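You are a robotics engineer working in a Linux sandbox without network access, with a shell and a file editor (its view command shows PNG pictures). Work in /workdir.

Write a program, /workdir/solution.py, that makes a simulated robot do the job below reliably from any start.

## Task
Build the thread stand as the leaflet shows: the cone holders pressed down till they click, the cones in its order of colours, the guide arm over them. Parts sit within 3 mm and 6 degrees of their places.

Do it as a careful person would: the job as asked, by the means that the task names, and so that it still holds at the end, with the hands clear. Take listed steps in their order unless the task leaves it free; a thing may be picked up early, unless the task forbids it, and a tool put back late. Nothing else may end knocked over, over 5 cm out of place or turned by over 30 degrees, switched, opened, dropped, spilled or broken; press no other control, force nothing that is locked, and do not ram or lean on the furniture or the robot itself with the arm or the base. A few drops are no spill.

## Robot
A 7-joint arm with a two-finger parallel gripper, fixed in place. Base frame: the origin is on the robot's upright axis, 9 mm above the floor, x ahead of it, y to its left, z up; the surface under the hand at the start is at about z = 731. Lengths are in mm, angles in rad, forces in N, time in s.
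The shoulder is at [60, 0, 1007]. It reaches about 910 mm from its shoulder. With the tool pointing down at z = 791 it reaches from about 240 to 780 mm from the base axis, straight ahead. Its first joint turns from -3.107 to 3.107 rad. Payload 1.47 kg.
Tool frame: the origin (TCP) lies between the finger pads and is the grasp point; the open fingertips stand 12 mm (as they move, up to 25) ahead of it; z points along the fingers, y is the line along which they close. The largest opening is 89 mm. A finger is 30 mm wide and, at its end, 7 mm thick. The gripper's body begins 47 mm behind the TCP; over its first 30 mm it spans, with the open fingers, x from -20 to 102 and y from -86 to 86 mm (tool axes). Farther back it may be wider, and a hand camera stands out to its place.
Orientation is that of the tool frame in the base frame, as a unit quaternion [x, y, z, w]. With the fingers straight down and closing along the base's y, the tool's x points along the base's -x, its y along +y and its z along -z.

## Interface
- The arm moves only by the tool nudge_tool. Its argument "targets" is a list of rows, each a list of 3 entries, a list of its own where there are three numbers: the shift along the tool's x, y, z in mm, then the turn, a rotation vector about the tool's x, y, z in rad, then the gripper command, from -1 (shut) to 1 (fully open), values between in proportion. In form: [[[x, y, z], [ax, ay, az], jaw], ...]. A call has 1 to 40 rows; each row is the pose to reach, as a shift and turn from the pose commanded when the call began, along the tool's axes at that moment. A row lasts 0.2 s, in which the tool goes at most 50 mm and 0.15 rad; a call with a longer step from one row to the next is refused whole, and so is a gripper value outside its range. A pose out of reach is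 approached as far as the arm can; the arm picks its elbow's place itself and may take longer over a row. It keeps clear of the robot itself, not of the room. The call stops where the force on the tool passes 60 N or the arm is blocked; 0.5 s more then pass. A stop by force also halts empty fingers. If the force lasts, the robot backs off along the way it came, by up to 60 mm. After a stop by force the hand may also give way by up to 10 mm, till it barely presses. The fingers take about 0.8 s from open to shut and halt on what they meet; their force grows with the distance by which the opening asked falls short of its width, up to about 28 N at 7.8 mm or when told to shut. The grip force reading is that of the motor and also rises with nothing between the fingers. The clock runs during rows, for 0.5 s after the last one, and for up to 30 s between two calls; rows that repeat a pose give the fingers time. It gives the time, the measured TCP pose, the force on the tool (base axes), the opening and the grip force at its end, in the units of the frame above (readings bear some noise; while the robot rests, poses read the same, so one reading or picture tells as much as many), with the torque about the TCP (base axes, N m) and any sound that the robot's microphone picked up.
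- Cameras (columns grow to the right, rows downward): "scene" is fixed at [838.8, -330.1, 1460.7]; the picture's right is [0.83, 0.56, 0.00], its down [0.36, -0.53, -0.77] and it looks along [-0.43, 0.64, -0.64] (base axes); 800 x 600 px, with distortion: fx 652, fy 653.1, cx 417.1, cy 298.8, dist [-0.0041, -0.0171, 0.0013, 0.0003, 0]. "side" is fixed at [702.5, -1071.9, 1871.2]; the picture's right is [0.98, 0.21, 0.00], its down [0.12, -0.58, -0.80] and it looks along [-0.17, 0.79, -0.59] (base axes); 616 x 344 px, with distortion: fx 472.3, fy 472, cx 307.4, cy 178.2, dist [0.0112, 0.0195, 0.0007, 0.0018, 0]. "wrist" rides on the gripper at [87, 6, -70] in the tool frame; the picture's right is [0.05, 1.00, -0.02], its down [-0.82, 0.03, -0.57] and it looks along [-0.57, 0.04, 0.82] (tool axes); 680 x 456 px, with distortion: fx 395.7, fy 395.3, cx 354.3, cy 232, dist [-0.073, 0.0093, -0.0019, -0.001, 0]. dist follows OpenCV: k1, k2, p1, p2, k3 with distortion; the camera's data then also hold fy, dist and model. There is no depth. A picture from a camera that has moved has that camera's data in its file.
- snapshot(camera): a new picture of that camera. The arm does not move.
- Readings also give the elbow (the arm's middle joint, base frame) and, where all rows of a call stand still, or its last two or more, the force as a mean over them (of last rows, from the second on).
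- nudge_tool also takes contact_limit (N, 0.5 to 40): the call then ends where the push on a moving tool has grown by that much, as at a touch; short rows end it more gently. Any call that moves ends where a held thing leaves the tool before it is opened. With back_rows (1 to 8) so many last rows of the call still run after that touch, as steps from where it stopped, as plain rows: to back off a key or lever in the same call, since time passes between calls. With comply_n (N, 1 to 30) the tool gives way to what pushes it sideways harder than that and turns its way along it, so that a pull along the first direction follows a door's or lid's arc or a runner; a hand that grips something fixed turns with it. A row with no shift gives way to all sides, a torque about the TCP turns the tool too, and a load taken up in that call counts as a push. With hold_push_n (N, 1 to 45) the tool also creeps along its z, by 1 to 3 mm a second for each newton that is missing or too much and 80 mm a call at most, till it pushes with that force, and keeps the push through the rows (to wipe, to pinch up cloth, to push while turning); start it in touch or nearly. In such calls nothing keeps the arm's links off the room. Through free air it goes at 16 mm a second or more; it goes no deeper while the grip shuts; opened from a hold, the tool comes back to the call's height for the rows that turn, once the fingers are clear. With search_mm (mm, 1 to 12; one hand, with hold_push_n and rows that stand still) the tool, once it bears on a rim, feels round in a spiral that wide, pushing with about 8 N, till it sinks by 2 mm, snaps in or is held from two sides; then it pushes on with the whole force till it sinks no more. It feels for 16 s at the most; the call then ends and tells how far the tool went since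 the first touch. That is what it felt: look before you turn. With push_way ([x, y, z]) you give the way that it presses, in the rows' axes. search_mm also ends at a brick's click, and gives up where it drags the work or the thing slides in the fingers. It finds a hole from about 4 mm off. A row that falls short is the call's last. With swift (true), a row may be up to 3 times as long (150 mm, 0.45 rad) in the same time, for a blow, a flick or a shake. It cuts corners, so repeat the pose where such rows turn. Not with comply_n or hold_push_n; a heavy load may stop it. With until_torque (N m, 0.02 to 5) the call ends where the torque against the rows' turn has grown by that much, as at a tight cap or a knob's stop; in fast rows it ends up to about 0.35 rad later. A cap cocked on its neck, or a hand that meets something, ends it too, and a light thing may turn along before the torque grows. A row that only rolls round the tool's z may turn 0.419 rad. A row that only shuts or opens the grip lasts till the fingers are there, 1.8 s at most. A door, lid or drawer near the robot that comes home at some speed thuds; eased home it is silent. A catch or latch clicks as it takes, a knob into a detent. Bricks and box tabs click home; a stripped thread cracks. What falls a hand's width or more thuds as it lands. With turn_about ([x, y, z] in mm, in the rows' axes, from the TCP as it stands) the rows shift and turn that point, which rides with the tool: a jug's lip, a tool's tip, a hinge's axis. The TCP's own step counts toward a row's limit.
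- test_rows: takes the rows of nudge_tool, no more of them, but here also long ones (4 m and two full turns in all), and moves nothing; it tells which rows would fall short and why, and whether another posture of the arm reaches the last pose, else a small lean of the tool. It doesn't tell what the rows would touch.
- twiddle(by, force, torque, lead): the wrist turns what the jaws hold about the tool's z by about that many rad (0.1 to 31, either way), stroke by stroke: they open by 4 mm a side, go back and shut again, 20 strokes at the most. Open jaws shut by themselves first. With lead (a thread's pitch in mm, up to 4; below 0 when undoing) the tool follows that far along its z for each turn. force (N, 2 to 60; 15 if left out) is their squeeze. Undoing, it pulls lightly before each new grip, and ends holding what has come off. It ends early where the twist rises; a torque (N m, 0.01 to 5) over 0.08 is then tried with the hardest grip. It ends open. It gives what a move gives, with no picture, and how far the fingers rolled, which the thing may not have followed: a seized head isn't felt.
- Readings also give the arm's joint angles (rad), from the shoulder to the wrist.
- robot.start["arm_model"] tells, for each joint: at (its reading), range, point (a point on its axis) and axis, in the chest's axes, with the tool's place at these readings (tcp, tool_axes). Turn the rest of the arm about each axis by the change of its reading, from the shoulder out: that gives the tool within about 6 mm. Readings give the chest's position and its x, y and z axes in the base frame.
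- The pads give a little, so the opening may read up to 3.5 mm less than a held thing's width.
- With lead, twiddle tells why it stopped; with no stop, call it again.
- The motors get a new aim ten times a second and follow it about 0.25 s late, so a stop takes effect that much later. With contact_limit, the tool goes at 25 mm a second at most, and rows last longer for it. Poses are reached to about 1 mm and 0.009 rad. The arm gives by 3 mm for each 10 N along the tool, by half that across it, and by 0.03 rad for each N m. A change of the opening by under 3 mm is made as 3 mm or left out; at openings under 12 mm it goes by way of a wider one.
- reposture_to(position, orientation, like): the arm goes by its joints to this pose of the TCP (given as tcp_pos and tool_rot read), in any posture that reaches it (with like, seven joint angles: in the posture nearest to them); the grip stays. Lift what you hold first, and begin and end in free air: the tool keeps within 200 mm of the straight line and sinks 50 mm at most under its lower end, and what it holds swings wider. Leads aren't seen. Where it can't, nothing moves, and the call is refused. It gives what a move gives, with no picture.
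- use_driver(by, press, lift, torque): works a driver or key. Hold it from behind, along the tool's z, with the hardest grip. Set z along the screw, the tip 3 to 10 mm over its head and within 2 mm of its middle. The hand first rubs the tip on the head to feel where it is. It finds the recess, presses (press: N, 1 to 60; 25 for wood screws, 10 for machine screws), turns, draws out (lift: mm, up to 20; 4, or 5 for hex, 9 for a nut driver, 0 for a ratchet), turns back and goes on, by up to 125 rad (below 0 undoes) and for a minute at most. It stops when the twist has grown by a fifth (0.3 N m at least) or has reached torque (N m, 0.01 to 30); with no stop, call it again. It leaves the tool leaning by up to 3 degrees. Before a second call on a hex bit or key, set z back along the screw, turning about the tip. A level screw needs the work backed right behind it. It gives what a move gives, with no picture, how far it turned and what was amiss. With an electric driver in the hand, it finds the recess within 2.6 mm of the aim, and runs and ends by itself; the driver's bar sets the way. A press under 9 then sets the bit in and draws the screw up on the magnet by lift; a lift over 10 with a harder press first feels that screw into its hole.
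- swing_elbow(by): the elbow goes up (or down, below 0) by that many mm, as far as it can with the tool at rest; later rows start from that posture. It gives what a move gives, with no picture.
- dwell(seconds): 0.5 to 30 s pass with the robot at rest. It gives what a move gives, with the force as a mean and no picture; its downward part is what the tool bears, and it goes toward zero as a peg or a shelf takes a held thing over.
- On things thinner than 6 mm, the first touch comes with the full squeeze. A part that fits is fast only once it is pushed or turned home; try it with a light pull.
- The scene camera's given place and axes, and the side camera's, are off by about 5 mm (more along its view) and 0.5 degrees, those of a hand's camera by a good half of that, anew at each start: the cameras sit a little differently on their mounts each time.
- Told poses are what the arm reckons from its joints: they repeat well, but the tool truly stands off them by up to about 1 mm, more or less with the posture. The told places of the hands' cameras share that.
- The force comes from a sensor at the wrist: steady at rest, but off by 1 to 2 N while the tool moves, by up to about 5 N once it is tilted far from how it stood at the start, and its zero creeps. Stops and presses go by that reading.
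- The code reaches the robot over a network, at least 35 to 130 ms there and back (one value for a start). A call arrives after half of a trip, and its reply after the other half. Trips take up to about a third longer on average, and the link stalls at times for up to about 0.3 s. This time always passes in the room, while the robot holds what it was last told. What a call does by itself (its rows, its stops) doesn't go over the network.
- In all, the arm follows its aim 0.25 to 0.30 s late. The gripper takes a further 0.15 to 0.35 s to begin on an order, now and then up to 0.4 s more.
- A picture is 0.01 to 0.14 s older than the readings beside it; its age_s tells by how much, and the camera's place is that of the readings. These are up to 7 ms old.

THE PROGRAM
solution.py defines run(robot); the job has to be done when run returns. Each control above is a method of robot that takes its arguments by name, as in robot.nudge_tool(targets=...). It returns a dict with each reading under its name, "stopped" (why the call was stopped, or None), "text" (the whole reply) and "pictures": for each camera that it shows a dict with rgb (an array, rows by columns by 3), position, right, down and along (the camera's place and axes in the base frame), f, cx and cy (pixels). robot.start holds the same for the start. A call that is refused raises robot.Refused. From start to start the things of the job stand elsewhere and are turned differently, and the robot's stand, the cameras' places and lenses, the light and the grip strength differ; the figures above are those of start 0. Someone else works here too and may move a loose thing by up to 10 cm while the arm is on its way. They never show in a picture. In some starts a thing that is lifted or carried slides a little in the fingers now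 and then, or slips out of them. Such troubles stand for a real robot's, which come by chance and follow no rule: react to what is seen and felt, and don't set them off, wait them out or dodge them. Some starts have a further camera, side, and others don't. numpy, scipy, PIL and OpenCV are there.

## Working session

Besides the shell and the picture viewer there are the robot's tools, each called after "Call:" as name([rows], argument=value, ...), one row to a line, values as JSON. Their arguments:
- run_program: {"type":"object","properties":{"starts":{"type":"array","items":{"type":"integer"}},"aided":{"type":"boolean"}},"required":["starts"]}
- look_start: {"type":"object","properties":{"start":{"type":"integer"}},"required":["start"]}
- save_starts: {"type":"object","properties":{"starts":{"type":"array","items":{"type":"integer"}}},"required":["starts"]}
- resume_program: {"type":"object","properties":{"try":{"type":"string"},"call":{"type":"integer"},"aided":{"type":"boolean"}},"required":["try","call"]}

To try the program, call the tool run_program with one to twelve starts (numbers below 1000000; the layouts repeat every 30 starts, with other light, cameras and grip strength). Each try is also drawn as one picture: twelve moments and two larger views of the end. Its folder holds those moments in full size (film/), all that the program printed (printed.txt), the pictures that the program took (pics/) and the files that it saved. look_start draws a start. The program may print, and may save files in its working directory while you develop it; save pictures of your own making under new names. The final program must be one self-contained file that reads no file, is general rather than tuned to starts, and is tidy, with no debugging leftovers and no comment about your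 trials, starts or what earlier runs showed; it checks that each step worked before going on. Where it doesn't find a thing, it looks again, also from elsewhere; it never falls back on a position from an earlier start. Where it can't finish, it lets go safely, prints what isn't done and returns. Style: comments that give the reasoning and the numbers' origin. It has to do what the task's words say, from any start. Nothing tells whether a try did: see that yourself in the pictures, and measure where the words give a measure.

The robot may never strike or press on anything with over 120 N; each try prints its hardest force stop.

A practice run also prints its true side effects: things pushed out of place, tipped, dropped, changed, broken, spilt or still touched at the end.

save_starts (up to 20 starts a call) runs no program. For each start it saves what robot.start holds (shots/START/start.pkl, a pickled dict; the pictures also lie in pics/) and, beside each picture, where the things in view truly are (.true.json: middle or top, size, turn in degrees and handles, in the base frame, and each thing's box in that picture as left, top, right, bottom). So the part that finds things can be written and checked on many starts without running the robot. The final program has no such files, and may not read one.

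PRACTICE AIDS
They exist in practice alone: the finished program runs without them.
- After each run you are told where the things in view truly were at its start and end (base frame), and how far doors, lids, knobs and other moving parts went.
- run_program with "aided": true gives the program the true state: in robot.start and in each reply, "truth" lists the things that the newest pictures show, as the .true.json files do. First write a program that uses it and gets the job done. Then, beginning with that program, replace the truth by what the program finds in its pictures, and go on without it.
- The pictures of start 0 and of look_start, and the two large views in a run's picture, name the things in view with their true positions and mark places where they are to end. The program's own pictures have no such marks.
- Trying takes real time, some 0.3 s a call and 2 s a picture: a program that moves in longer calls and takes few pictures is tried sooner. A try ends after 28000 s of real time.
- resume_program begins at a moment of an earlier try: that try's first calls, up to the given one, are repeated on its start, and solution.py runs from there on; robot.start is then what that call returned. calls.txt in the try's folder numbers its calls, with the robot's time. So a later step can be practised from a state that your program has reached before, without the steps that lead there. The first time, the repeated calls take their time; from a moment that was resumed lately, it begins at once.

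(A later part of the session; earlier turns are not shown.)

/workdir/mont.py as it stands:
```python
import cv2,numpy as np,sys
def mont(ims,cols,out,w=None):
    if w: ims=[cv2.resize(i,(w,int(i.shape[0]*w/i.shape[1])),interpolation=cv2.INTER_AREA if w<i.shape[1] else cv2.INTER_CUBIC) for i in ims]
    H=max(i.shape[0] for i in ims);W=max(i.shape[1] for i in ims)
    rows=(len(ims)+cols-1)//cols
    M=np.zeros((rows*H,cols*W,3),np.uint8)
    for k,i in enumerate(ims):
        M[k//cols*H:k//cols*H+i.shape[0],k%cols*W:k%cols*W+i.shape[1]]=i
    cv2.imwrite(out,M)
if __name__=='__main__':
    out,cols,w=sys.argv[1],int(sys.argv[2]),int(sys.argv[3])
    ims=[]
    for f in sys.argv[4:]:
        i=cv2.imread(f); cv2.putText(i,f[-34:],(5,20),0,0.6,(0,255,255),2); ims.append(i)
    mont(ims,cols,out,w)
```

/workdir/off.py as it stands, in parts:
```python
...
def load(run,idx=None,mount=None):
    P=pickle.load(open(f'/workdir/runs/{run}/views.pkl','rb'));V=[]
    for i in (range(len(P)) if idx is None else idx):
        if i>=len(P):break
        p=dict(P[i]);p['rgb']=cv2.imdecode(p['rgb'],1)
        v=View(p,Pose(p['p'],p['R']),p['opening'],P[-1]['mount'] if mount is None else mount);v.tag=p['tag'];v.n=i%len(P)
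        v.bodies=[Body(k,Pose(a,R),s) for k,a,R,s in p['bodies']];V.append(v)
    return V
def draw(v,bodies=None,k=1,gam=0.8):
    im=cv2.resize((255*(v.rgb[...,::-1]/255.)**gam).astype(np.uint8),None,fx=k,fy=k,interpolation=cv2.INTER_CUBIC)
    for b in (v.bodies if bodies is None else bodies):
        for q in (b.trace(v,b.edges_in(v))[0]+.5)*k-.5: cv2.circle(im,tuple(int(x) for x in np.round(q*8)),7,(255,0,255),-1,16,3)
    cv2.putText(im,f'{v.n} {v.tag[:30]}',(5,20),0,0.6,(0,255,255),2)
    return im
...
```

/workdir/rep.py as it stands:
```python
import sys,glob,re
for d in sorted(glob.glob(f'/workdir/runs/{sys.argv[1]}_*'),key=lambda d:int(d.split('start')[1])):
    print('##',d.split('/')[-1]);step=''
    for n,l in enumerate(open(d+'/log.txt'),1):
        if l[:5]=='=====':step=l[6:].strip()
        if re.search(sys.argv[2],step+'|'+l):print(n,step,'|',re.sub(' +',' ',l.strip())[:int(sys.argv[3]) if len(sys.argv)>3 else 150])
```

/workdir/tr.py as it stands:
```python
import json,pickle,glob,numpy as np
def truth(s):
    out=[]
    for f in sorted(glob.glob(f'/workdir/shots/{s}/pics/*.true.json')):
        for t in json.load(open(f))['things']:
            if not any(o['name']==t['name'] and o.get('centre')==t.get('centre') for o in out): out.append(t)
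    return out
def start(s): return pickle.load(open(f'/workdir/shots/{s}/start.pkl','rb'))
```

Call:
run_program(starts=[1,4,7,10,13,18,20,23], aided=true)

```text
start 1: the program ran to its end; ended at 535 s after 263 calls; force stops 0; side effects: ts cone0 on the floor; picture: runs/022_start1/film.png
truly, at the start (base frame, mm): spool dish middle [112.0, 655.0, 739.0], turned -89.0 degrees; spool cushion middle [193.0, 445.0, 739.0], turned -21.0 degrees; gold topstitch cone middle [750.0, 58.0, 786.0], turned 7.0 degrees; spool dish middle [177.0, 611.0, 739.0], turned 136.0 degrees; spool cushion middle [136.0, 524.0, 739.0], turned 107.0 degrees; rust topstitch cone middle [324.0, 176.0, 786.0], turned 49.0 degrees; spool dish middle [4.0, 556.0, 739.0], turned 76.0 degrees; spool cushion middle [259.0, 262.0, 739.0], turned 126.0 degrees; navy topstitch cone middle [480.0, 136.0, 786.0], turned 173.0 degrees; square mast middle [670.0, 251.0, 864.0], turned -171.0 degrees; thread guide arm middle [275.0, 614.0, 749.0], turned -71.0 degrees; cone holder middle [560.0, 60.0, 754.0], turned 174.0 degrees; cone holder middle [473.0, 21.0, 754.0], turned -137.0 degrees; cone holder middle [365.0, 123.0, 754.0], turned -81.0 degrees
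truly, at the end (base frame, mm): spool dish middle [393.0, 344.0, 753.0], turned 108.0 degrees; spool cushion middle [334.0, 408.0, 756.0], turned -141.0 degrees; gold topstitch cone middle [856.0, 89.0, 18.0], turned 74.0 degrees; spool dish middle [453.0, 279.0, 753.0], turned 54.0 degrees; spool cushion middle [394.0, 344.0, 756.0], turned -31.0 degrees; rust topstitch cone middle [324.0, 176.0, 786.0], turned 49.0 degrees; spool dish middle [334.0, 409.0, 753.0], turned -61.0 degrees; spool cushion middle [453.0, 279.0, 756.0], turned -25.0 degrees; navy topstitch cone middle [481.0, 134.0, 786.0], turned 173.0 degrees; square mast middle [668.0, 259.0, 864.0], turned -164.0 degrees; thread guide arm middle [275.0, 614.0, 749.0], turned -71.0 degrees; cone holder middle [334.0, 409.0, 782.0], turned 119.0 degrees; cone holder middle [394.0, 344.0, 782.0], turned -135.0 degrees; cone holder middle [453.0, 279.0, 782.0], turned -107.0 degrees
Stopped: the arm fell short of its goal. Not mounted: gold cone, rust

start 4: the program ran to its end; ended at 834 s after 389 calls; force stops 0; side effects: none; picture: runs/022_start4/film.png
truly, at the start (base frame, mm): spool dish middle [638.0, -138.0, 741.0], turned 15.0 degrees; spool cushion middle [516.0, 283.0, 740.0], turned -161.0 degrees; gold topstitch cone middle [311.0, -529.0, 786.0], turned 2.0 degrees; spool dish middle [349.0, 136.0, 741.0], turned 60.0 degrees; spool cushion middle [603.0, -19.0, 740.0], turned 179.0 degrees; rust topstitch cone middle [315.0, -109.0, 786.0], turned -102.0 degrees; spool dish middle [623.0, 323.0, 741.0], turned 65.0 degrees; spool cushion middle [340.0, 255.0, 740.0], turned -139.0 degrees; navy topstitch cone middle [461.0, -457.0, 786.0], turned 74.0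 degrees; square mast middle [602.0, -366.0, 860.0], turned -115.0 degrees; thread guide arm middle [543.0, 130.0, 750.0], turned -61.0 degrees; cone holder middle [344.0, -288.0, 755.0], turned -94.0 degrees; cone holder middle [346.0, -628.0, 755.0], turned -90.0 degrees; cone holder middle [471.0, -646.0, 755.0], turned 59.0 degrees; thread stand base middle [471.0, -147.0, 779.0], turned -78.0 degrees; thread stand leaflet middle [803.0, -54.0, 868.0], turned -91.0 degrees
truly, at the end (base frame, mm): spool dish middle [469.0, -234.0, 754.0], turned 89.0 degrees; spool cushion middle [468.0, -234.0, 757.0], turned 88.0 degrees; gold topstitch cone middle [435.0, -69.0, 812.0], turned -11.0 degrees; spool dish middle [451.0, -151.0, 754.0], turned -46.0 degrees; spool cushion middle [433.0, -69.0, 757.0], turned 96.0 degrees; rust topstitch cone middle [452.0, -151.0, 812.0], turned -152.0 degrees; spool dish middle [434.0, -69.0, 754.0], turned -45.0 degrees; spool cushion middle [451.0, -152.0, 757.0], turned 108.0 degrees; navy topstitch cone middle [469.0, -232.0, 812.0], turned -7.0 degrees; square mast middle [506.0, -140.0, 865.0], turned -78.0 degrees; thread guide arm middle [476.0, -146.0, 971.0], turned -78.0 degrees; cone holder middle [434.0, -69.0, 781.0], turned -128.0 degrees; cone holder middle [468.0, -234.0, 782.0], turned -107.0 degrees; cone holder middle [451.0, -151.0, 781.0], turned 36.0 degrees; thread stand base middle [471.0, -147.0, 779.0], turned -78.0 degrees; thread stand leaflet middle [803.0, -54.0, 868.0], turned -91.0 degrees
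The thread stand is built.

start 7: the program ran to its end; ended at 801 s after 386 calls; force stops 0; side effects: none; picture: runs/022_start7/film.png
truly, at the start (base frame, mm): spool dish middle [296.0, 77.0, 750.0], turned -80.0 degrees; spool cushion middle [348.0, 211.0, 750.0], turned -3.0 degrees; gold topstitch cone middle [582.0, -423.0, 799.0], turned -14.0 degrees; spool dish middle [358.0, 327.0, 750.0], turned -129.0 degrees; spool cushion middle [467.0, 470.0, 750.0], turned 69.0 degrees; rust topstitch cone middle [487.0, -386.0, 799.0], turned 98.0 degrees; spool dish middle [464.0, 287.0, 750.0], turned 107.0 degrees; spool cushion middle [386.0, 113.0, 750.0], turned 84.0 degrees; navy topstitch cone middle [427.0, -242.0, 799.0], turned -72.0 degrees; square mast middle [503.0, -259.0, 879.0], turned 118.0 degrees; thread guide arm middle [602.0, 233.0, 760.0], turned -153.0 degrees; cone holder middle [337.0, -62.0, 766.0], turned 20.0 degrees; cone holder middle [350.0, -361.0, 766.0], turned -110.0 degrees; cone holder middle [369.0, -155.0, 766.0], turned -11.0 degrees; thread stand base middle [498.0, -2.0, 792.0], turned -99.0 degrees
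truly, at the end (base frame, mm): spool dish middle [491.0, 92.0, 764.0], turned 162.0 degrees; spool cushion middle [491.0, 92.0, 768.0], turned -127.0 degrees; gold topstitch cone middle [492.0, 90.0, 827.0], turned -76.0 degrees; spool dish middle [476.0, 1.0, 764.0], turned 81.0 degrees; spool cushion middle [462.0, -88.0, 768.0], turned -25.0 degrees; rust topstitch cone middle [476.0, 2.0, 827.0], turned 41.0 degrees; spool dish middle [461.0, -89.0, 764.0], turned -23.0 degrees; spool cushion middle [476.0, 2.0, 768.0], turned -46.0 degrees; navy topstitch cone middle [461.0, -87.0, 827.0], turned -121.0 degrees; square mast middle [536.0, -8.0, 885.0], turned -9.0 degrees; thread guide arm middle [503.0, -3.0, 1000.0], turned -99.0 degrees; cone holder middle [461.0, -88.0, 796.0], turned -96.0 degrees; cone holder middle [491.0, 91.0, 795.0], turned -158.0 degrees; cone holder middle [476.0, 1.0, 794.0], turned -98.0 degrees; thread stand base middle [498.0, -2.0, 792.0], turned -99.0 degrees; thread stand leaflet middle [845.0, 75.0, 877.0], turned -94.0 degrees
The thread stand is built.

start 10: the program ran to its end; ended at 888 s after 411 calls; force stops 0; side effects: none; picture: runs/022_start10/film.png
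truly, at the start (base frame, mm): spool dish middle [432.0, 614.0, 736.0], turned -154.0 degrees; spool cushion middle [283.0, 361.0, 735.0], turned -16.0 degrees; gold topstitch cone middle [174.0, 427.0, 786.0], turned 74.0 degrees; spool dish middle [16.0, 694.0, 736.0], turned 41.0 degrees; spool cushion middle [556.0, 522.0, 735.0], turned -21.0 degrees; rust topstitch cone middle [680.0, 125.0, 786.0], turned -160.0 degrees; spool dish middle [138.0, 539.0, 736.0], turned 169.0 degrees; spool cushion middle [-49.0, 613.0, 735.0], turned -121.0 degrees; navy topstitch cone middle [440.0, 203.0, 786.0], turned 72.0 degrees; square mast middle [699.0, 447.0, 867.0], turned 121.0 degrees; thread guide arm middle [161.0, 755.0, 746.0], turned 23.0 degrees; cone holder middle [525.0, 95.0, 752.0], turned 173.0 degrees; cone holder middle [532.0, 225.0, 752.0], turned 162.0 degrees; cone holder middle [367.0, 318.0, 752.0], turned 168.0 degrees; thread stand base middle [392.0, 462.0, 779.0], turned -34.0 degrees
truly, at the end (base frame, mm): spool dish middle [456.0, 392.0, 750.0], turned 87.0 degrees; spool cushion middle [380.0, 443.0, 754.0], turned 169.0 degrees; gold topstitch cone middle [302.0, 495.0, 815.0], turned -35.0 degrees; spool dish middle [379.0, 443.0, 750.0], turned -116.0 degrees; spool cushion middle [455.0, 391.0, 754.0], turned -98.0 degrees; rust topstitch cone middle [379.0, 444.0, 815.0], turned 154.0 degrees; spool dish middle [302.0, 496.0, 750.0], turned 49.0 degrees; spool cushion middle [302.0, 496.0, 754.0], turned 101.0 degrees; navy topstitch cone middle [454.0, 391.0, 815.0], turned -95.0 degrees; square mast middle [413.0, 495.0, 874.0], turned 146.0 degrees; thread guide arm middle [394.0, 467.0, 990.0], turned -34.0 degrees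; cone holder middle [302.0, 496.0, 781.0], turned 127.0 degrees; cone holder middle [379.0, 444.0, 782.0], turned 102.0 degrees; cone holder middle [456.0, 391.0, 781.0], turned 73.0 degrees; thread stand base middle [392.0, 462.0, 779.0], turned -34.0 degrees; thread stand leaflet middle [525.0, 766.0, 863.0], turned -43.0 degrees
The thread stand is built.

start 13: the program ran to its end; ended at 1089 s after 287 calls; force stops 0; side effects: none; picture: runs/022_start13/film.png
truly, at the start (base frame, mm): spool dish middle [314.0, 407.0, 739.0], turned 159.0 degrees; spool cushion middle [469.0, 421.0, 739.0], turned 177.0 degrees; gold topstitch cone middle [341.0, -128.0, 784.0], turned 133.0 degrees; spool dish middle [451.0, 178.0, 739.0], turned 73.0 degrees; spool cushion middle [327.0, 94.0, 739.0], turned -29.0 degrees; rust topstitch cone middle [412.0, -315.0, 784.0], turned 132.0 degrees; spool dish middle [676.0, 35.0, 739.0], turned -144.0 degrees; spool cushion middle [548.0, 233.0, 739.0], turned -150.0 degrees; navy topstitch cone middle [378.0, -58.0, 784.0], turned -90.0 degrees; square mast middle [526.0, -246.0, 857.0], turned 79.0 degrees; thread guide arm middle [688.0, 231.0, 748.0], turned -117.0 degrees; cone holder middle [667.0, -294.0, 753.0], turned 82.0 degrees; cone holder middle [628.0, -94.0, 753.0], turned 94.0 degrees; cone holder middle [320.0, -473.0, 753.0], turned 113.0 degrees
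truly, at the end (base frame, mm): spool dish middle [492.0, 66.0, 752.0], turned 11.0 degrees; spool cushion middle [469.0, 421.0, 739.0], turned 177.0 degrees; gold topstitch cone middle [341.0, -128.0, 784.0], turned 133.0 degrees; spool dish middle [489.0, -18.0, 752.0], turned -18.0 degrees; spool cushion middle [327.0, 94.0, 739.0], turned -29.0 degrees; rust topstitch cone middle [412.0, -315.0, 784.0], turned 132.0 degrees; spool dish middle [445.0, 191.0, 739.0], turned 162.0 degrees; spool cushion middle [548.0, 233.0, 739.0], turned -150.0 degrees; navy topstitch cone middle [378.0, -58.0, 784.0], turned -90.0 degrees; square mast middle [526.0, -246.0, 857.0], turned 79.0 degrees; thread guide arm middle [688.0, 231.0, 748.0], turned -117.0 degrees; cone holder middle [667.0, -294.0, 753.0], turned 82.0 degrees; cone holder middle [628.0, -94.0, 753.0], turned 94.0 degrees; cone holder middle [320.0, -473.0, 753.0], turned 113.0 degrees
Stopped: it can't be brought to its seat. Not mounted: dish, cushion,

start 18: the program ran to its end; ended at 819 s after 417 calls; force stops 0; side effects: ts holder2 on the floor; picture: runs/022_start18/film.png
truly, at the start (base frame, mm): spool dish middle [421.0, 548.0, 741.0], turned -155.0 degrees; spool cushion middle [287.0, 364.0, 741.0], turned -147.0 degrees; gold topstitch cone middle [799.0, 82.0, 786.0], turned 106.0 degrees; spool dish middle [81.0, 709.0, 741.0], turned -42.0 degrees; spool cushion middle [143.0, 377.0, 741.0], turned -127.0 degrees; rust topstitch cone middle [490.0, 102.0, 786.0], turned -83.0 degrees; spool dish middle [241.0, 508.0, 741.0], turned -16.0 degrees; spool cushion middle [367.0, 232.0, 741.0], turned 138.0 degrees; navy topstitch cone middle [688.0, 197.0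, 786.0], turned 90.0 degrees; square mast middle [676.0, 323.0, 860.0], turned 158.0 degrees; thread guide arm middle [247.0, 658.0, 751.0], turned 146.0 degrees; cone holder middle [815.0, 335.0, 756.0], turned -54.0 degrees; cone holder middle [705.0, 12.0, 756.0], turned 153.0 degrees; cone holder middle [457.0, 166.0, 756.0], turned -46.0 degrees; thread stand base middle [424.0, 391.0, 780.0], turned -40.0 degrees; mast rest middle [697.0, 316.0, 753.0], turned -29.0 degrees
truly, at the end (base frame, mm): spool dish middle [411.0, 376.0, 754.0], turned 107.0 degrees; spool cushion middle [474.0, 321.0, 758.0], turned 151.0 degrees; gold topstitch cone middle [799.0, 82.0, 786.0], turned 106.0 degrees; spool dish middle [348.0, 430.0, 754.0], turned -171.0 degrees; spool cushion middle [348.0, 431.0, 758.0], turned 117.0 degrees; rust topstitch cone middle [490.0, 102.0, 786.0], turned -83.0 degrees; spool dish middle [474.0, 322.0, 754.0], turned -126.0 degrees; spool cushion middle [411.0, 376.0, 758.0], turned 68.0 degrees; navy topstitch cone middle [688.0, 197.0, 786.0], turned 90.0 degrees; square mast middle [676.0, 323.0, 860.0], turned 158.0 degrees; thread guide arm middle [247.0, 658.0, 751.0], turned 146.0 degrees; cone holder middle [411.0, 376.0, 782.0], turned -149.0 degrees; cone holder middle [348.0, 430.0, 782.0], turned 112.0 degrees; cone holder middle [787.0, -1285.0, 12.0], turned 34.0 degrees
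Stopped: no picture shows it. Not mounted: cone holder, gold cone, rus

start 20: the program ran to its end; ended at 1267 s after 593 calls; force stops 0; side effects: none; picture: runs/022_start20/film.png
truly, at the start (base frame, mm): spool dish middle [315.0, 315.0, 755.0], turned 149.0 degrees; spool cushion middle [70.0, 669.0, 754.0], turned 19.0 degrees; gold topstitch cone middle [413.0, 283.0, 801.0], turned 15.0 degrees; spool dish middle [299.0, 586.0, 755.0], turned 46.0 degrees; spool cushion middle [462.0, 525.0, 754.0], turned 179.0 degrees; rust topstitch cone middle [891.0, 180.0, 801.0], turned -98.0 degrees; spool dish middle [243.0, 437.0, 755.0], turned -95.0 degrees; spool cushion middle [218.0, 523.0, 754.0], turned -133.0 degrees; navy topstitch cone middle [539.0, 81.0, 801.0], turned 30.0 degrees; square mast middle [632.0, 243.0, 875.0], turned 125.0 degrees; thread guide arm middle [182.0, 706.0, 764.0], turned 133.0 degrees; cone holder middle [778.0, 227.0, 770.0], turned 3.0 degrees; cone holder middle [596.0, 23.0, 770.0], turned -65.0 degrees; cone holder middle [510.0, 190.0, 770.0], turned 140.0 degrees; thread stand base middle [468.0, 376.0, 794.0], turned -26.0 degrees; mast rest middle [632.0, 243.0, 767.0], turned -55.0 degrees
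truly, at the end (base frame, mm): spool dish middle [536.0, 321.0, 768.0], turned 119.0 degrees; spool cushion middle [536.0, 321.0, 771.0], turned -58.0 degrees; gold topstitch cone middle [382.0, 394.0, 827.0], turned -49.0 degrees; spool dish middle [459.0, 358.0, 768.0], turned -17.0 degrees; spool cushion middle [460.0, 358.0, 771.0], turned 137.0 degrees; rust topstitch cone middle [460.0, 358.0, 827.0], turned -121.0 degrees; spool dish middle [382.0, 395.0, 768.0], turned 171.0 degrees; spool cushion middle [382.0, 395.0, 771.0], turned 131.0 degrees; navy topstitch cone middle [537.0, 320.0, 827.0], turned -142.0 degrees; square mast middle [484.0, 408.0, 881.0], turned 64.0 degrees; thread guide arm middle [470.0, 381.0, 988.0], turned -26.0 degrees; cone holder middle [536.0, 321.0, 796.0], turned -64.0 degrees; cone holder middle [459.0, 358.0, 796.0], turned -123.0 degrees; cone holder middle [383.0, 395.0, 796.0], turned 61.0 degrees; thread stand base middle [468.0, 376.0, 794.0], turned -26.0 degrees; thread stand leaflet middle [637.0, 664.0, 882.0], turned -45.0 degrees
The thread stand is built.

start 23: the program ran to its end; ended at 1210 s after 278 calls; force stops 0; side effects: none; picture: runs/022_start23/film.png
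truly, at the start (base frame, mm): spool dish middle [325.0, 377.0, 754.0], turned -17.0 degrees; spool cushion middle [308.0, 479.0, 753.0], turned 132.0 degrees; gold topstitch cone middle [522.0, -213.0, 802.0], turned 159.0 degrees; spool dish middle [337.0, 220.0, 754.0], turned 65.0 degrees; spool cushion middle [399.0, 775.0, 753.0], turned -124.0 degrees; rust topstitch cone middle [356.0, 121.0, 802.0], turned 37.0 degrees; spool dish middle [347.0, 639.0, 754.0], turned 178.0 degrees; spool cushion middle [444.0, 645.0, 753.0], turned -31.0 degrees; navy topstitch cone middle [618.0, 111.0, 802.0], turned 96.0 degrees; square mast middle [709.0, 100.0, 880.0], turned 64.0 degrees; thread guide arm middle [610.0, 504.0, 764.0], turned -87.0 degrees; cone holder middle [383.0, -19.0, 769.0], turned 174.0 degrees; cone holder middle [622.0, -141.0, 769.0], turned 36.0 degrees; cone holder middle [290.0, -87.0, 769.0], turned -135.0 degrees; thread stand base middle [481.0, 255.0, 795.0], turned -81.0 degrees
truly, at the end (base frame, mm): spool dish middle [446.0, 339.0, 768.0], turned -153.0 degrees; spool cushion middle [308.0, 479.0, 753.0], turned 132.0 degrees; gold topstitch cone middle [522.0, -213.0, 802.0], turned 159.0 degrees; spool dish middle [459.0, 252.0, 768.0], turned -98.0 degrees; spool cushion middle [399.0, 775.0, 753.0], turned -124.0 degrees; rust topstitch cone middle [356.0, 121.0, 802.0], turned 37.0 degrees; spool dish middle [425.0, 527.0, 754.0], turned 135.0 degrees; spool cushion middle [444.0, 645.0, 753.0], turned -31.0 degrees; navy topstitch cone middle [618.0, 111.0, 802.0], turned 96.0 degrees; square mast middle [709.0, 100.0, 880.0], turned 64.0 degrees; thread guide arm middle [610.0, 504.0, 764.0], turned -87.0 degrees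; cone holder middle [383.0, -19.0, 769.0], turned 174.0 degrees; cone holder middle [622.0, -141.0, 769.0], turned 36.0 degrees; cone holder middle [290.0, -87.0, 769.0], turned -135.0 degrees; thread stand base middle [481.0, 255.0, 795.0], turned -81.0 degrees
Stopped: it can't be brought to its seat. Not mounted: dish, cushion,
```

```bash
cd /workdir && python3 rep.py 022 "DROP|ANEW|TRUE|PRINT|CRASH|STAND MOVED" 110 | grep -v "dropped$" | sed 's/array//; s/\([0-9]\.[0-9][0-9]\)[0-9]*/\1/g' | awk '/TRUE/{sub(/.*TRUE/,"");printf " T%s",$0;next}{printf "\n%s",$0}' | cut -c1-150
```

```text
## 022_start1
190 cushion 0 | DROP [252.6 471.9 872.3]
209 cushion 0 | ANEW cushion (([218.88, 490.9 , 740.47]), 0.0) T ((218, 492, 739), 0)
336 holder 0 | DROP [452.2 228.3 911.2]
367 holder 0 | ANEW holder (([494.11, 232.44, 758.87]), 1.22) T ((495, 233, 758), 70)
463 gold -1 | DROP [566.9 180.6 929.2]
477 gold -1 | ANEW gold None T ((856, 89, 18), 95)
493 gold -1 | ANEW gold None T ((856, 89, 18), 95)
495 gold -1 | PRINT gold cone: no picture shows it
498 gold -1 | PRINT gold cone: the arm fell short of its goal
501 gold -1 | PRINT gold cone: the arm fell short of its goal
504 gold -1 | PRINT gold cone: the arm fell short of its goal
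507 gold -1 | PRINT gold cone: the arm fell short of its goal
510 gold -1 | PRINT gold cone: the arm fell short of its goal
513 gold -1 | PRINT gold cone: the arm fell short of its goal
516 gold -1 | PRINT gold cone: the arm fell short of its goal
519 gold -1 | PRINT gold cone: the arm fell short of its goal
520 gold -1 | PRINT Stopped: the arm fell short of its goal. Not mounted: gold cone, rust cone, navy cone, mast, guide arm.
## 022_start4
262 holder -1 | DROP [ 392.9 -175.7 887. ]
295 holder -1 | ANEW holder (([ 459.69, -191.96, 768.43]), 3.11) T ((460, -192, 768), 180)
338 holder -1 | ANEW holder (([615.38, -94.22, 754.49]), 1.67) T ((616, -94, 751), 97)
513 navy 1 | PRINT navy cone: the picture doesn't show the navy cone as it was thought to lie
532 navy 1 | ANEW navy (([ 395.96, -419.39, 788.05]), 0.0) T ((396, -419, 786), 0)
549 navy 1 | DROP [ 459.3 -231.5 928.2]
583 navy 1 | ANEW navy (([ 338.23, -208.71, 760.59]), 1.67) T ((338, -209, 759), 95)
637 mast 0 | DROP [ 565.4 -241.5 1024.2]
658 mast 0 | ANEW mast (([ 653.79, -186.11, 742.85]), 1.56) T ((655, -186, 742), 90)
734 guide 0 | DROP [567.5 144.6 952.6]
753 guide 0 | ANEW guide (([596.53, 156.17, 752.28]), 0.0) T ((597, 156, 750), 0)
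785 guide 0 | PRINT The thread stand is built.
## 022_start7
96 dish 0 | PRINT dish: the picture doesn't show the dish as it was thought to lie
118 dish 0 | ANEW dish (([373.57, 395.23, 751.34]), 0.0) T ((374, 395, 750), 0)
227 cushion 0 | DROP [511.4 87.2 885.6]
250 cushion 0 | ANEW cushion (([541.56, 182.67, 750.87]), 0.0) T ((542, 183, 750), 180)
303 cushion 1 | DROP [542.1 161.8 906.7]
323 cushion 1 | ANEW cushion (([543.04, 183.89, 750.87]), 0.0) T
568 mast 0 | DROP [ 540.4 -85.5 1068.7]
589 mast 0 | ANEW mast (([555.93, 48. , 790.26]), 1.88) T ((557, 48, 791), 108)
737 guide 0 | PRINT The thread stand is built.
## 022_start10
75 dish -1 | DROP [169.2 532.8 865.1]
101 dish -1 | ANEW dish (([146.41, 538.57, 735.19]), 0.0) T ((147, 540, 736), 0)
239 cushion 0 | DROP [279.2 322.5 861.7]
264 cushion 0 | ANEW cushion (([263.53, 303.94, 734.71]), 0.0) T ((265, 305, 735), 0)
519 navy 1 | DROP [458.5 314.6 932.2]
540 navy 1 | ANEW navy (([489.8 , 120.37, 755.6 ]), 1.60) T ((491, 120, 756), 95)
588 mast 0 | DROP [ 508.1 495.8 1062.2]
606 mast 0 | ANEW guide (([184.71, 689.6 , 745.53]), 0.0) T ((185, 691, 746), 0)
615 mast 0 | ANEW mast (([648.23, 535.73, 735.04]), 1.57) T ((649, 537, 737), 90)
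655 mast 0 | ANEW mast (([738.96, 204.76, 735.5 ]), 1.57) T ((740, 206, 737), 90)
718 guide 0 | DROP [ 199.3 562.7 1030.9]
741 guide 0 | ANEW guide (([183.32, 617.76, 745.53]), 0.0) T ((184, 619, 746), 0)
762 guide 0 | PRINT guide arm: as it sits in the fingers, the hand has no room to put it down
792 guide 0 | ANEW guide (([105.99, 647.97, 745.53]), 0.0) T ((107, 649, 746), 0)
813 guide 0 | PRINT guide arm: as it sits in the fingers, the hand has no room to put it down
842 guide 0 | ANEW guide (([106.41, 648.99, 745.53]), 0.0) T ((107, 650, 746), 0)
875 guide 0 | PRINT The thread stand is built.
## 022_start13
123 dish 0 | DROP [490.1 -6.1 868.9]
159 dish 0 | ANEW dish (([489.72, 18.3 , 758.33]), 0.23) T ((489, 18, 758), 12)
176 dish 0 | ANEW holder None T ((667, -294, 753), 0) ((320, -473, 753), 0) ((628, -94, 753), 0)
225 dish 1 | DROP [602.5 -33.9 943.7]
248 dish 1 | ANEW dish (([634.93, -6.72, 739.78]), 3.14) T ((635, -7, 739), 0)
265 dish 1 | ANEW holder None T ((667, -294, 753), 0) ((320, -473, 753), 0) ((628, -94, 753), 0)
310 dish 1 | ANEW dish (([424.69, 175.1 , 739.78]), 3.14) T ((424, 175, 739), 0)
327 dish 1 | ANEW holder None T ((667, -294, 753), 0) ((320, -473, 753), 0) ((628, -94, 753), 0)
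371 dish 1 | ANEW dish (([418.05, 173.85, 739.78]), 3.14) T ((418, 173, 739), 0)
373 dish 1 | ANEW holder None T ((667, -294, 753), 0) ((320, -473, 753), 0) ((628, -94, 753), 0)
418 dish 1 | ANEW dish (([423.58, 176.88, 739.78]), 3.14) T ((423, 177, 739), 0)
432 dish 1 | ANEW holder None T ((667, -294, 753), 0) ((320, -473, 753), 0) ((628, -94, 753), 0)
475 dish 1 | ANEW dish (([421.02, 175.58, 739.78]), 3.14) T ((420, 175, 739), 0)
479 dish 1 | ANEW holder None T ((667, -294, 753), 0) ((320, -473, 753), 0) ((628, -94, 753), 0)
526 dish 1 | ANEW dish (([391.96, 242.65, 739.78]), 3.14) T
541 dish 1 | ANEW holder None T
586 dish 1 | ANEW dish (([380.86, 254.08, 739.78]), 3.14) T ((380, 254, 739), 0)
599 dish 1 | ANEW holder None T ((667, -294, 753), 0) ((320, -473, 753), 0) ((628, -94, 753), 0)
643 dish 1 | ANEW dish (([413.26, 227.97, 739.78]), 3.14) T ((413, 227, 739), 0)
658 dish 1 | ANEW holder (([250.77, 53.1 , 751.24]), 1.67) T ((628, -94, 753), 0)
665 dish 1 | PRINT dish: the picture shows that something near it has moved
691 dish 1 | ANEW holder None T ((667, -294, 753), 0) ((320, -473, 753), 0) ((628, -94, 753), 0)
735 dish 1 | ANEW dish (([445.63, 191.13, 739.78]), 3.14) T ((445, 191, 739), 0)
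748 dish 1 | ANEW holder None T ((667, -294, 753), 0) ((320, -473, 753), 0) ((628, -94, 753), 0)
750 dish 1 | PRINT Stopped: it can't be brought to its seat. Not mounted: dish, cushion, cushion, cushion, cone holder, con
## 022_start18
229 cushion 1 | DROP [447.4 332.3 871.4]
259 cushion 1 | ANEW cushion (([438.14, 332.2 , 761.79]), 2.82) T ((438, 332, 761), 18)
298 cushion 1 | ANEW cushion (([184.56, 486.55, 741.49]), 0.0) T ((184, 486, 741), 0)
334 cushion 1 | PRINT cushion: the picture doesn't show it in its place
365 cushion 1 | ANEW cushion (([513.73, 300.74, 754.46]), 0.63) T ((513, 301, 754), 144)
459 holder 0 | DROP [362.6 253.4 878.7]
484 holder 0 | ANEW holder None T ((787, -1285, 12), 97) ((815, 335, 756), 0) ((348, 431, 782), 0)
508 holder 0 | ANEW holder None T ((787, -1285, 12), 97) ((815, 335, 756), 0) ((348, 431, 782), 0)
555 holder 1 | PRINT cone holder: no picture shows it
583 holder 1 | ANEW holder None T ((787, -1285, 12), 97) ((348, 430, 782), 0) ((411, 376, 782), 1)
610 holder 1 | ANEW holder (([-70.92, 476.47, 753.38]), 1.67) T ((348, 430, 782), 0)
616 holder 1 | PRINT cone holder: the picture doesn't show the cone holder as it was thought to lie
635 holder 1 | ANEW holder (([154.27, 280.65, 753.38]), 1.67) T ((348, 430, 782), 0)
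639 holder 1 | PRINT cone holder: the arm fell short of its goal
657 holder 1 | PRINT cone holder: the arm fell short of its goal
686 holder 1 | ANEW holder None T ((787, -1285, 12), 97) ((348, 430, 782), 0) ((411, 376, 782), 1)
713 holder 1 | ANEW holder (([-71.85, 477.26, 753.38]), 1.67) T ((348, 430, 782), 0)
720 holder 1 | PRINT cone holder: the picture doesn't show the cone holder as it was thought to lie
733 holder 1 | ANEW holder None T ((787, -1285, 12), 97) ((348, 430, 782), 0) ((411, 376, 782), 1)
754 holder 1 | ANEW holder None T ((787, -1285, 12), 97) ((348, 430, 782), 0) ((411, 376, 782), 1)
756 holder 1 | PRINT cone holder: no picture shows it
777 holder 1 | ANEW holder (([158.3 , 276.47, 753.38]), 1.67) T ((348, 430, 782), 0)
781 holder 1 | PRINT cone holder: the arm fell short of its goal
797 holder 1 | PRINT cone holder: the arm fell short of its goal
820 holder 1 | ANEW holder None T ((787, -1285, 12), 97) ((348, 430, 782), 0) ((411, 376, 782), 1)
839 holder 1 | ANEW holder None T ((787, -1285, 12), 97) ((348, 430, 782), 0) ((411, 376, 782), 1)
841 holder 1 | PRINT cone holder: no picture shows it
857 holder 1 | ANEW holder None T ((787, -1285, 12), 97) ((348, 430, 782), 0) ((411, 376, 782), 1)
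881 holder 1 | ANEW holder None T ((787, -1285, 12), 97) ((348, 430, 782), 0) ((411, 376, 782), 1)
883 holder 1 | PRINT cone holder: no picture shows it
884 holder 1 | PRINT Stopped: no picture shows it. Not mounted: cone holder, gold cone, rust cone, navy cone, mast, guide arm
## 022_start20
266 holder -1 | DROP [515.6 145.6 926.2]
291 holder -1 | ANEW holder (([619.23, 129.63, 768.25]), 1.67) T ((621, 130, 766), 97)
347 holder 0 | DROP [ 635.7 287.8 1058.1]
371 holder 0 | ANEW holder (([532.35, 580.11, 768.25]), 1.67) T ((532, 581, 766), 97)
414 holder 0 | ANEW holder (([674.51, 80.81, 768.25]), 1.67) T ((675, 81, 766), 97)
428 holder 0 | PRINT cone holder: as it sits in the fingers, the hand has no room to put it down
459 holder 0 | ANEW holder (([704.03, 84.86, 768.25]), 1.67) T ((705, 85, 766), 97)
473 holder 0 | PRINT cone holder: as it sits in the fingers, the hand has no room to put it down
504 holder 0 | ANEW holder (([704.59, 84.63, 768.25]), 1.67) T ((705, 85, 766), 97)
519 holder 0 | PRINT cone holder: as it sits in the fingers, the hand has no room to put it down
551 holder 0 | ANEW holder (([704.5 , 84.81, 768.25]), 1.67) T ((705, 85, 766), 97)
565 holder 0 | PRINT cone holder: as it sits in the fingers, the hand has no room to put it down
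598 holder 0 | ANEW holder (([703.78, 84.47, 768.25]), 1.67) T ((705, 85, 766), 97)
612 holder 0 | PRINT cone holder: as it sits in the fingers, the hand has no room to put it down
644 holder 0 | ANEW holder (([704.49, 84.88, 768.25]), 1.67) T ((705, 85, 766), 97)
735 holder 1 | ANEW holder (([379.69, 599.75, 771.19]), 0.0) T ((380, 600, 770), 0)
752 holder 1 | DROP [412.8 563.7 902.7]
777 holder 1 | ANEW holder (([356.12, 633.37, 771.19]), 0.0) T ((356, 633, 770), 0)
901 navy 1 | DROP [537.9 81.1 968.9]
924 navy 1 | ANEW navy (([556.08, 136.75, 774.44]), 1.67) T ((557, 137, 773), 95)
967 navy 1 | ANEW navy (([204.64, 478.06, 802.3 ]), 0.0) T ((205, 478, 801), 0)
1012 mast 0 | DROP [ 580.9 288.4 1134.2]
1032 mast 0 | ANEW mast (([569.74, 366.84, 770.46]), 1.57) T ((570, 367, 770), 90)
1063 mast 0 | PRINT mast: the picture doesn't show it in its place
1088 mast 0 | ANEW mast (([556.27, 395.91, 790.57]), 1.86) T ((557, 397, 790), 107)
1128 mast 0 | ANEW mast (([761.75, 90.75, 757.02]), 1.56) T ((763, 92, 756), 90)
1167 mast 0 | ANEW mast (([183.39, 512.55, 756.98]), 1.56) T ((184, 513, 756), 90)
1216 guide 0 | DROP [ 163.3 643.6 1020.7]
1235 guide 0 | ANEW guide (([144.32, 640.17, 766.01]), 0.0) T ((144, 640, 764), 0)
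1269 guide 0 | PRINT The thread stand is built.
## 022_start23
99 dish 0 | DROP [461.8 344.7 886.2]
127 dish 0 | ANEW dish (([442.67, 419.66, 754.53]), 3.14) T ((442, 419, 754), 0)
169 dish 0 | ANEW dish (([416.55, 504.13, 754.53]), 3.14) T
247 dish 1 | ANEW dish (([414.57, 516.84, 754.53]), 3.14) T ((414, 516, 754), 0)
296 dish 1 | ANEW dish (([462.57, 457.76, 754.53]), 3.14) T ((463, 457, 754), 0)
339 dish 1 | ANEW dish (([417.46, 506.59, 754.53]), 3.14) T ((417, 506, 754), 180)
386 dish 1 | ANEW dish (([412.31, 511.74, 754.53]), 3.14) T ((412, 511, 754), 0)
434 dish 1 | ANEW dish (([455.07, 463.24, 754.53]), 3.14) T ((455, 463, 754), 0)
482 dish 1 | ANEW dish (([463.03, 455.11, 754.53]), 3.14) T ((463, 454, 754), 0)
494 dish 1 | PRINT dish: the picture doesn't show the dish as it was thought to lie
521 dish 1 | ANEW dish (([463.55, 536.03, 754.53]), 3.14) T ((463, 535, 754), 0)
570 dish 1 | ANEW dish (([488.2 , 501.25, 754.53]), 3.14) T ((488, 501, 754), 0)
613 dish 1 | ANEW dish (([432.91, 528.24, 754.53]), 3.14) T ((433, 527, 754), 180)
661 dish 1 | ANEW dish (([425.32, 527.69, 754.53]), 3.14) T ((425, 527, 754), 0)
663 dish 1 | PRINT Stopped: it can't be brought to its seat. Not mounted: dish, cushion, cushion, cushion, cone holder, con
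```

```bash
cd /workdir && grep -n "MEASURE holder\|share holder" runs/022_start13/log.txt | head; sed -n '160,175p' runs/022_start13/log.txt | cut -c1-100; sed -n '495,498p' runs/022_start1/log.txt | cut -c1-330; echo; sed -n '314,334p' runs/022_start18/log.txt | grep -v "ROUTE\|miss" | sed 's/  */ /g; s/<[a-z_<]* \[/ [/' | cut -c1-170; echo;  sed -n '264,284p' runs/021_start89/log.txt | grep -v "ROUTE\|miss" | sed 's/  */ /g; s/<[a-z_<]* \[/ [/' | cut -c1-170
```

```text
56:MEASURE holder [ 667.12 -293.13  754.13] 0.928 0.851
57:MEASURE holder [628.48 -93.35 754.13] 0.913 0.868
58:MEASURE holder [333.57 139.87 754.13] 0.49 0.111
59:MEASURE holder [ 928.24 -109.53  754.13] 0.456 0.254
60:MEASURE holder [ 291.11 -170.64  754.13] 0.447 0.167
61:MEASURE holder [870.75 282.   754.13] 0.441 0.237
62:MEASURE holder [ 447.92 -428.89  754.13] 0.421 0.07
63:MEASURE holder [ 408.1  -392.33  754.13] 0.405 0.099
664:   share holder [0.124546655]
TRUE ((489, 18, 758), 12)
   anew fit_level 0.523 [ 316.13 -169.14  751.24] 1.671 0.101 True
   anew fit_level 0.506 [ 310.72 -160.22  754.13] 3.142 0.149 True
   anew fit_level 0.496 [ 419.06 -418.5   751.24] 1.671 0.124 True
   anew fit_level 0.476 [244.9  175.61 751.24] 1.671 0.313 True
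   anew fit_level 0.473 [ 437.65 -349.32  751.24] 1.671 0.042 False
   anew fit_level 0.469 [259.87 188.   754.13] 3.142 0.091 True
   anew fit_level 0.469 [ 311.17 -156.06  754.13] 0.0 0.181 True
   anew fit_level 0.451 [342.01 252.15 751.24] 1.671 0.0 True
   anew fit_level 0.446 [343.23 248.52 754.13] 3.142 0.0 True
   anew fit_level 0.443 [342.06 252.81 754.13] 3.142 0.0 True
   anew fit_propped 0.523 [ 311.14 -163.03  754.49] 1.778 0.209 True
   anew fit_propped 0.506 [ 329.71 -155.83  793.63] 2.343 0.432 False
   anew fit_propped 0.496 [ 433.05 -390.82  785.67] 2.317 0.106 False
   anew fit_propped 0.476 [270.06 176.93 781.91] 2.296 0.464 False
   anew fit_propped 0.473 [ 442.85 -346.85  763.96] 1.488 0.121 True
PRINT gold cone: no picture shows it
    517.8 grip<recover<mount [ -84.2  480.  1279.8] F [0.2 0.2 0.4] op 88.4 0.1 q3 0.0/0.0 1303  
    518.9 glide<recover<mount [ -84.2  480.  1296. ] F [0.1 0.1 0.2] op 88.4 0.0 q3 0.1/0.0 1304 {'out of reach, approached as far as the arm can': "row 2 (row 2: the arm would meet the robot's body; short by 4.0 mm and 0.0 rad)"} 
PRINT gold cone: the arm fell short of its goal

 VIEW 47 line_up<thread<insert<mount
HELD [-0.63 0.28 26.24] [-0. -0.3 0.22] [ 0.23 0.07 -0. ] 0.549 0.549
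BASE [ 0.73 -0.33 0. ] 0.005 0.681
 324.8 glide [483.6 314.2 856. ] F [ 0.1 -0.2 0.2] op 28.0 24.1 q3 -0.2/0.1 1268 
 327.8 lower [483.4 314.7 850.2] F [ 0.6 -0.1 0.3] op 28.0 24.1 q3 -0.2/0.1 1267 stopped in row 12: the force on the tool changed by 
FEEL 0.169 True [ 0.6 -0.1 0.3]
 329.6 glide [475.3 321. 854. ] F [ 0.2 -0.4 0. ] op 28.0 25.0 q3 -0.2/0.1 1268 
 330.9 lower [476.7 320.8 850.2] F [ 0.1 -0.4 0. ] op 28.0 24.4 q3 -0.2/0.1 1267 
 332.5 lower [476.9 320.7 845.3] F [ 0. -0.1 0.2] op 42.3 0.1 q3 -0.2/0.1 1266 
 334.1 lower [476.9 320.8 840.6] F [ 0.2 -0.1 0. ] op 42.3 0.0 q3 -0.2/0.1 1264 
 335.8 lower [477.1 321. 834.2] F [-0.1 -0.2 0.3] op 42.3 0.0 q3 -0.2/0.1 1263 
 VIEW 48 ease_on<thread<insert<mount
HELD [-0.63 0.54 25.94] [ 0.13 -0.27 -0.3 ] [ 0.16 -1.55 -0. ] 0.154 0.154
 338.6 lower [476.4 321.5 786.5] F [ 0.2 -0.3 0.3] op 42.3 0.0 q3 -0.2/0.1 1247 
OVER SEAT [0.37 0.77 6.32] 6
 340.2 grip [476.3 321.2 786.2] F [ 0.2 -0.2 0.1] op 59.1 0.1 q3 -0.2/0.1 1247 
 342.6 glide [476.1 320.8 896.6] F [ 0.2 -0.2 0.2] op 59.1 0.0 q3 -0.2/0.1 1276 
 VIEW 49 is_seated<mount
BASE [-0.95 0.16 0. ] -0.159 0.706
PLACED cushion [ 0.12 -0.01 -2.35] 0.06 0.49 0.1
PRINT cushion: the picture doesn't show it in its place

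 VIEW 40 line_up<thread<insert<mount
HELD [ 0.65 0.22 25.45] [ 0. -0.2 -0.42] [-0.23 0.23 -0. ] 0.859 0.859
BASE [ 0.29 -0.45 0. ] -0.105 0.629
 264.4 glide [408.6 353.8 862.4] F [-0.2 0.1 0.3] op 30.0 22.8 q3 -0.3/0.1 
 268.5 lower [408.5 354.7 852.9] F [-0.1 -0.1 0.6] op 30.0 22.7 q3 -0.3/0.1 stopped in row 18: the force on the tool changed by 
FEEL -3.964 True [-0.1 -0.1 0.6]
 270.3 glide [399. 365.4 857. ] F [-0.3 -0.2 0.1] op 30.0 22.9 q3 -0.3/0.1 
 271.9 lower [399.7 364.4 853. ] F [-0.1 0.1 0.1] op 30.0 22.0 q3 -0.3/0.1 
 273.5 lower [399.6 364.4 847.8] F [0.2 0.1 0.2] op 47.3 0.1 q3 -0.3/0.1 
 275.1 lower [399.9 364.7 842.6] F [-0.2 0. 0.2] op 47.3 0.1 q3 -0.3/0.1 
 276.9 lower [398.9 364.2 836.2] F [-0.1 0. 0.1] op 47.3 0.0 q3 -0.3/0.1 
 VIEW 41 ease_on<thread<insert<mount
HELD [ 0.59 -0.2 24.47] [ 0.08 0.43 -0.98] [-0.15 -1.59 -0. ] 0.226 0.235
 279.2 lower [399.6 364. 796.8] F [-0.2 0.1 0.2] op 47.3 0.1 q3 -0.2/0.1 
OVER SEAT [ 0.17 -0.89 20.49] 21
 281.0 grip [399.6 364. 796.8] F [-0.2 0.2 0.2] op 64.1 0.1 q3 -0.2/0.1 
 283.2 glide [399.8 364.5 895.7] F [0.1 0.1 0. ] op 64.1 0.0 q3 -0.3/0.1 
 VIEW 42 is_seated<mount
BASE [-0.06 0.02 0. ] 0.027 0.547
PLACED cushion [ 0.15 -0.21 4.59] 0.1 0.521 0.0
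PRINT cushion: the picture doesn't show it in its place
```

```bash
cd /workdir && f(){ sed -n "$2" runs/$1/log.txt | grep -v "ROUTE\|miss\|raise_el" | sed 's/  */ /g; s/<[a-z_<]* \[/ [/' | cut -c1-160; echo; }; f 022_start10 '745,762p'; f 022_start20 '418,428p';  f 022_start20 '1036,1063p'
```

```text
 VIEW 101 pick<mount
SIGHT guide [176.95 648.34 729.57] [-0.24 0.23 0. ] yaw 11.472 tilt 0.0 sup 0.853 col 0.41
 share guide [0.41018933]
GRASP guide [658.92 1.39 763.04 0. 0. -0.38] 0.189 42.639
 752.7 glide [177. 648.5 801.2] F [-0.3 0.1 -0.1] op 43.2 0.2 q3 0.0/-0.0 1166 
 755.0 lower [176.7 648.1 762.6] F [-0.3 0.2 0. ] op 42.9 0.1 q3 0.0/-0.0 1149 
 VIEW 102 pick<mount
SIGHT guide [177.39 648.61 729.57] [0.44 0.28 0. ] yaw 11.439 tilt 0.0 sup 0.774 col 0.441
 757.1 grip [176.7 648.2 762.8] F [-0.5 0.1 0. ] op 24.8 28.1 q3 0.0/-0.0 1150 
GRIP 24.563 24.8 28.1
 766.6 glide [ 413.9 496. 1056.9] F [-0.3 0.3 -0.7] op 24.8 28.1 q3 -0.2/0.1 1236 
 VIEW 103 line_up<thread<insert<mount
HELD [ 1.03 -0.24 33.46] [-0.22 0.22 0.25] [ 0.04 3.02 -0.04] 0.784 0.334
BASE [ 0.22 -0.05 0. ] 0.032 0.729
MAST top [ -0.02 60.31 254.3 ] 0.792
PRINT guide arm: as it sits in the fingers, the hand has no room to put it down

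 VIEW 58 pick<mount
SIGHT holder [681.7 98.86 770.45] [-0.24 -0.15 0.23] yaw -22.183 tilt 1.687 sup 0.864 col 0.982
GRASP holder [611.55 0.11 785.74 0.79 0.43 -1.08] 5.938 51.842
 432.7 glide [668.6 65.5 831.5] F [-0.3 0.2 0.4] op 52.0 0.0 q3 0.1/1.2 1222 
 435.4 lower [668.2 65.5 785.6] F [-0.3 0.2 0.5] op 52.0 0.2 q3 0.1/1.2 1199 
 VIEW 59 pick<mount
SIGHT holder [681.92 98.7 769.92] [ 0.22 -0.17 -0.52] yaw -22.325 tilt 1.697 sup 0.72 col 0.942
 437.6 grip [668.2 65.4 786. ] F [-0.3 0.1 0.8] op 32.4 27.7 q3 0.1/1.2 1199 
GRIP 33.842 32.4 27.7
PRINT cone holder: as it sits in the fingers, the hand has no room to put it down

 VIEW 137 pick<mount
SIGHT mast [609.11 255.33 770.56] [ 0.63 -0.21 0.08] yaw 19.108 tilt 1.565 sup 0.818 col None
GRASP mast [640.72 0.68 784.88 -0.19 -0.2 1.28] 5.444 50.752
 1011.2 glide [556.8 404.3 822.9] F [ 0.4 -0.2 0.4] op 50.8 0.0 q3 -0.3/0.1 1127 
 1013.5 lower [556.5 403.9 784.1] F [ 0.4 -0.4 0.1] op 50.8 0.0 q3 -0.3/0.1 1115 
 VIEW 138 pick<mount
SIGHT mast [609.78 255.57 770.55] [ 0.67 0.24 -0.01] yaw 19.183 tilt 1.568 sup 0.848 col None
 1015.6 grip [556.9 404.5 787. ] F [-0.2 -1.7 4.1] op 13.1 28.1 q3 -0.3/0.1 1115 
GRIP 12.519 13.1 28.1
 1023.6 glide [472.5 417.4 982. ] F [ 0.5 0.1 -0.2] op 13.1 27.9 q3 -0.2/-1.2 1244 
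 VIEW 139 line_up<thread<insert<mount
BASE [-3.34 3.2 0. ] 0.269 0.668
 1025.8 glide [468.9 420.2 965.4] F [ 0.3 -0.3 -0.3] op 13.1 27.8 q3 -0.2/-1.2 1241 
 1028.4 lower [469. 420.2 950.5] F [ 0.7 0.1 -0.4] op 13.1 28.4 q3 -0.2/-1.2 1236 
 1029.8 lower [469.5 420.1 932. ] F [ 0.4 0.2 -0.6] op 13.1 27.6 q3 -0.2/-1.2 1229 
 1033.5 lower [470.8 419.7 920.1] F [ 1.8 -0.9 8.3] op 13.1 27.9 q3 -0.2/-1.2 1224 
OVER SEAT [ 2.02 -0.42 -4.53] 0
 1035.6 grip [470.8 419.7 920.1] F [ 0.6 -0.2 1. ] op 24.4 0.0 q3 -0.2/-1.2 1224 
 1038.7 glide [ 468.7 420.3 1126.7] F [0.2 0. 0.6] op 24.4 0.0 q3 -0.2/-1.2 1270 
 1043.3 glide [ 482.9 413.9 1070.4] F [ 0.2 -0.4 0.5] op 88.3 0.0 q3 -0.3/0.1 1266 
 VIEW 140 is_seated<mount
BASE [ 2.18 -2.81 0. ] 0.128 0.692
PLACED mast [ 0.11 2.94 -4.69] 0.073 0.515 None
PRINT mast: the picture doesn't show it in its place
```

```bash
cd /workdir && python3 - <<'E'
from off import *
A=load('022_start18',[47,48])+load('021_start89',[40,41])+load('022_start20',[139,140])
mont([draw(v) for v in A],2,'/workdir/v/a.png',1360)
A=load('022_start13',[0,1])
mont([draw(v) for v in A],2,'/workdir/v/b.png',1360)
E
sed -n '1,66p' runs/022_start13/log.txt | grep "VIEW\|MEASURE\|CALIB" | cut -c1-100 | tr -s ' ' | head -50
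```

```text
 VIEW 0 overview<survey
 VIEW 1 overview<survey
 VIEW 2 overview<survey
 VIEW 3 overview<survey
 VIEW 4 overview<survey
 VIEW 5 overview<survey
 VIEW 6 overview<survey
 VIEW 7 overview<survey
 VIEW 8 overview<survey
 VIEW 9 overview<survey
 VIEW 10 calibrate<survey
 VIEW 11 calibrate<survey
 VIEW 12 calibrate<survey
 VIEW 13 calibrate<survey
CALIB [489.85 -17.63 734.75] 0.96 [0.81 0.79 0.83 0.74] [ 2.71 0.19 -6.54 -0. 0. -0. ]
MEASURE gold [ 341.51 -127.24 784.65] 0.908 0.782
MEASURE rust [ 412.26 -314.57 784.65] 0.848 0.824
MEASURE guide [687.95 231.31 749.05] 0.797 0.799
MEASURE rest [ 526.45 -245.43 751.4 ] 0.953 0.808
MEASURE navy [378.83 -57.44 784.65] 0.761 0.892
MEASURE cushion [327.69 94.52 739.35] 0.841 0.881
MEASURE cushion [469.08 420.7 739.35] 0.832 0.866
MEASURE cushion [548.42 232.98 739.35] 0.796 0.866
MEASURE dish [676.77 35.38 739.78] 0.994 0.686
MEASURE dish [314.78 407.35 739.78] 0.972 0.688
MEASURE dish [452.12 178.16 739.78] 0.962 0.678
MEASURE holder [ 667.12 -293.13 754.13] 0.928 0.851
MEASURE holder [628.48 -93.35 754.13] 0.913 0.868
MEASURE holder [333.57 139.87 754.13] 0.49 0.111
MEASURE holder [ 928.24 -109.53 754.13] 0.456 0.254
MEASURE holder [ 291.11 -170.64 754.13] 0.447 0.167
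MEASURE holder [870.75 282. 754.13] 0.441 0.237
MEASURE holder [ 447.92 -428.89 754.13] 0.421 0.07
MEASURE holder [ 408.1 -392.33 754.13] 0.405 0.099
```

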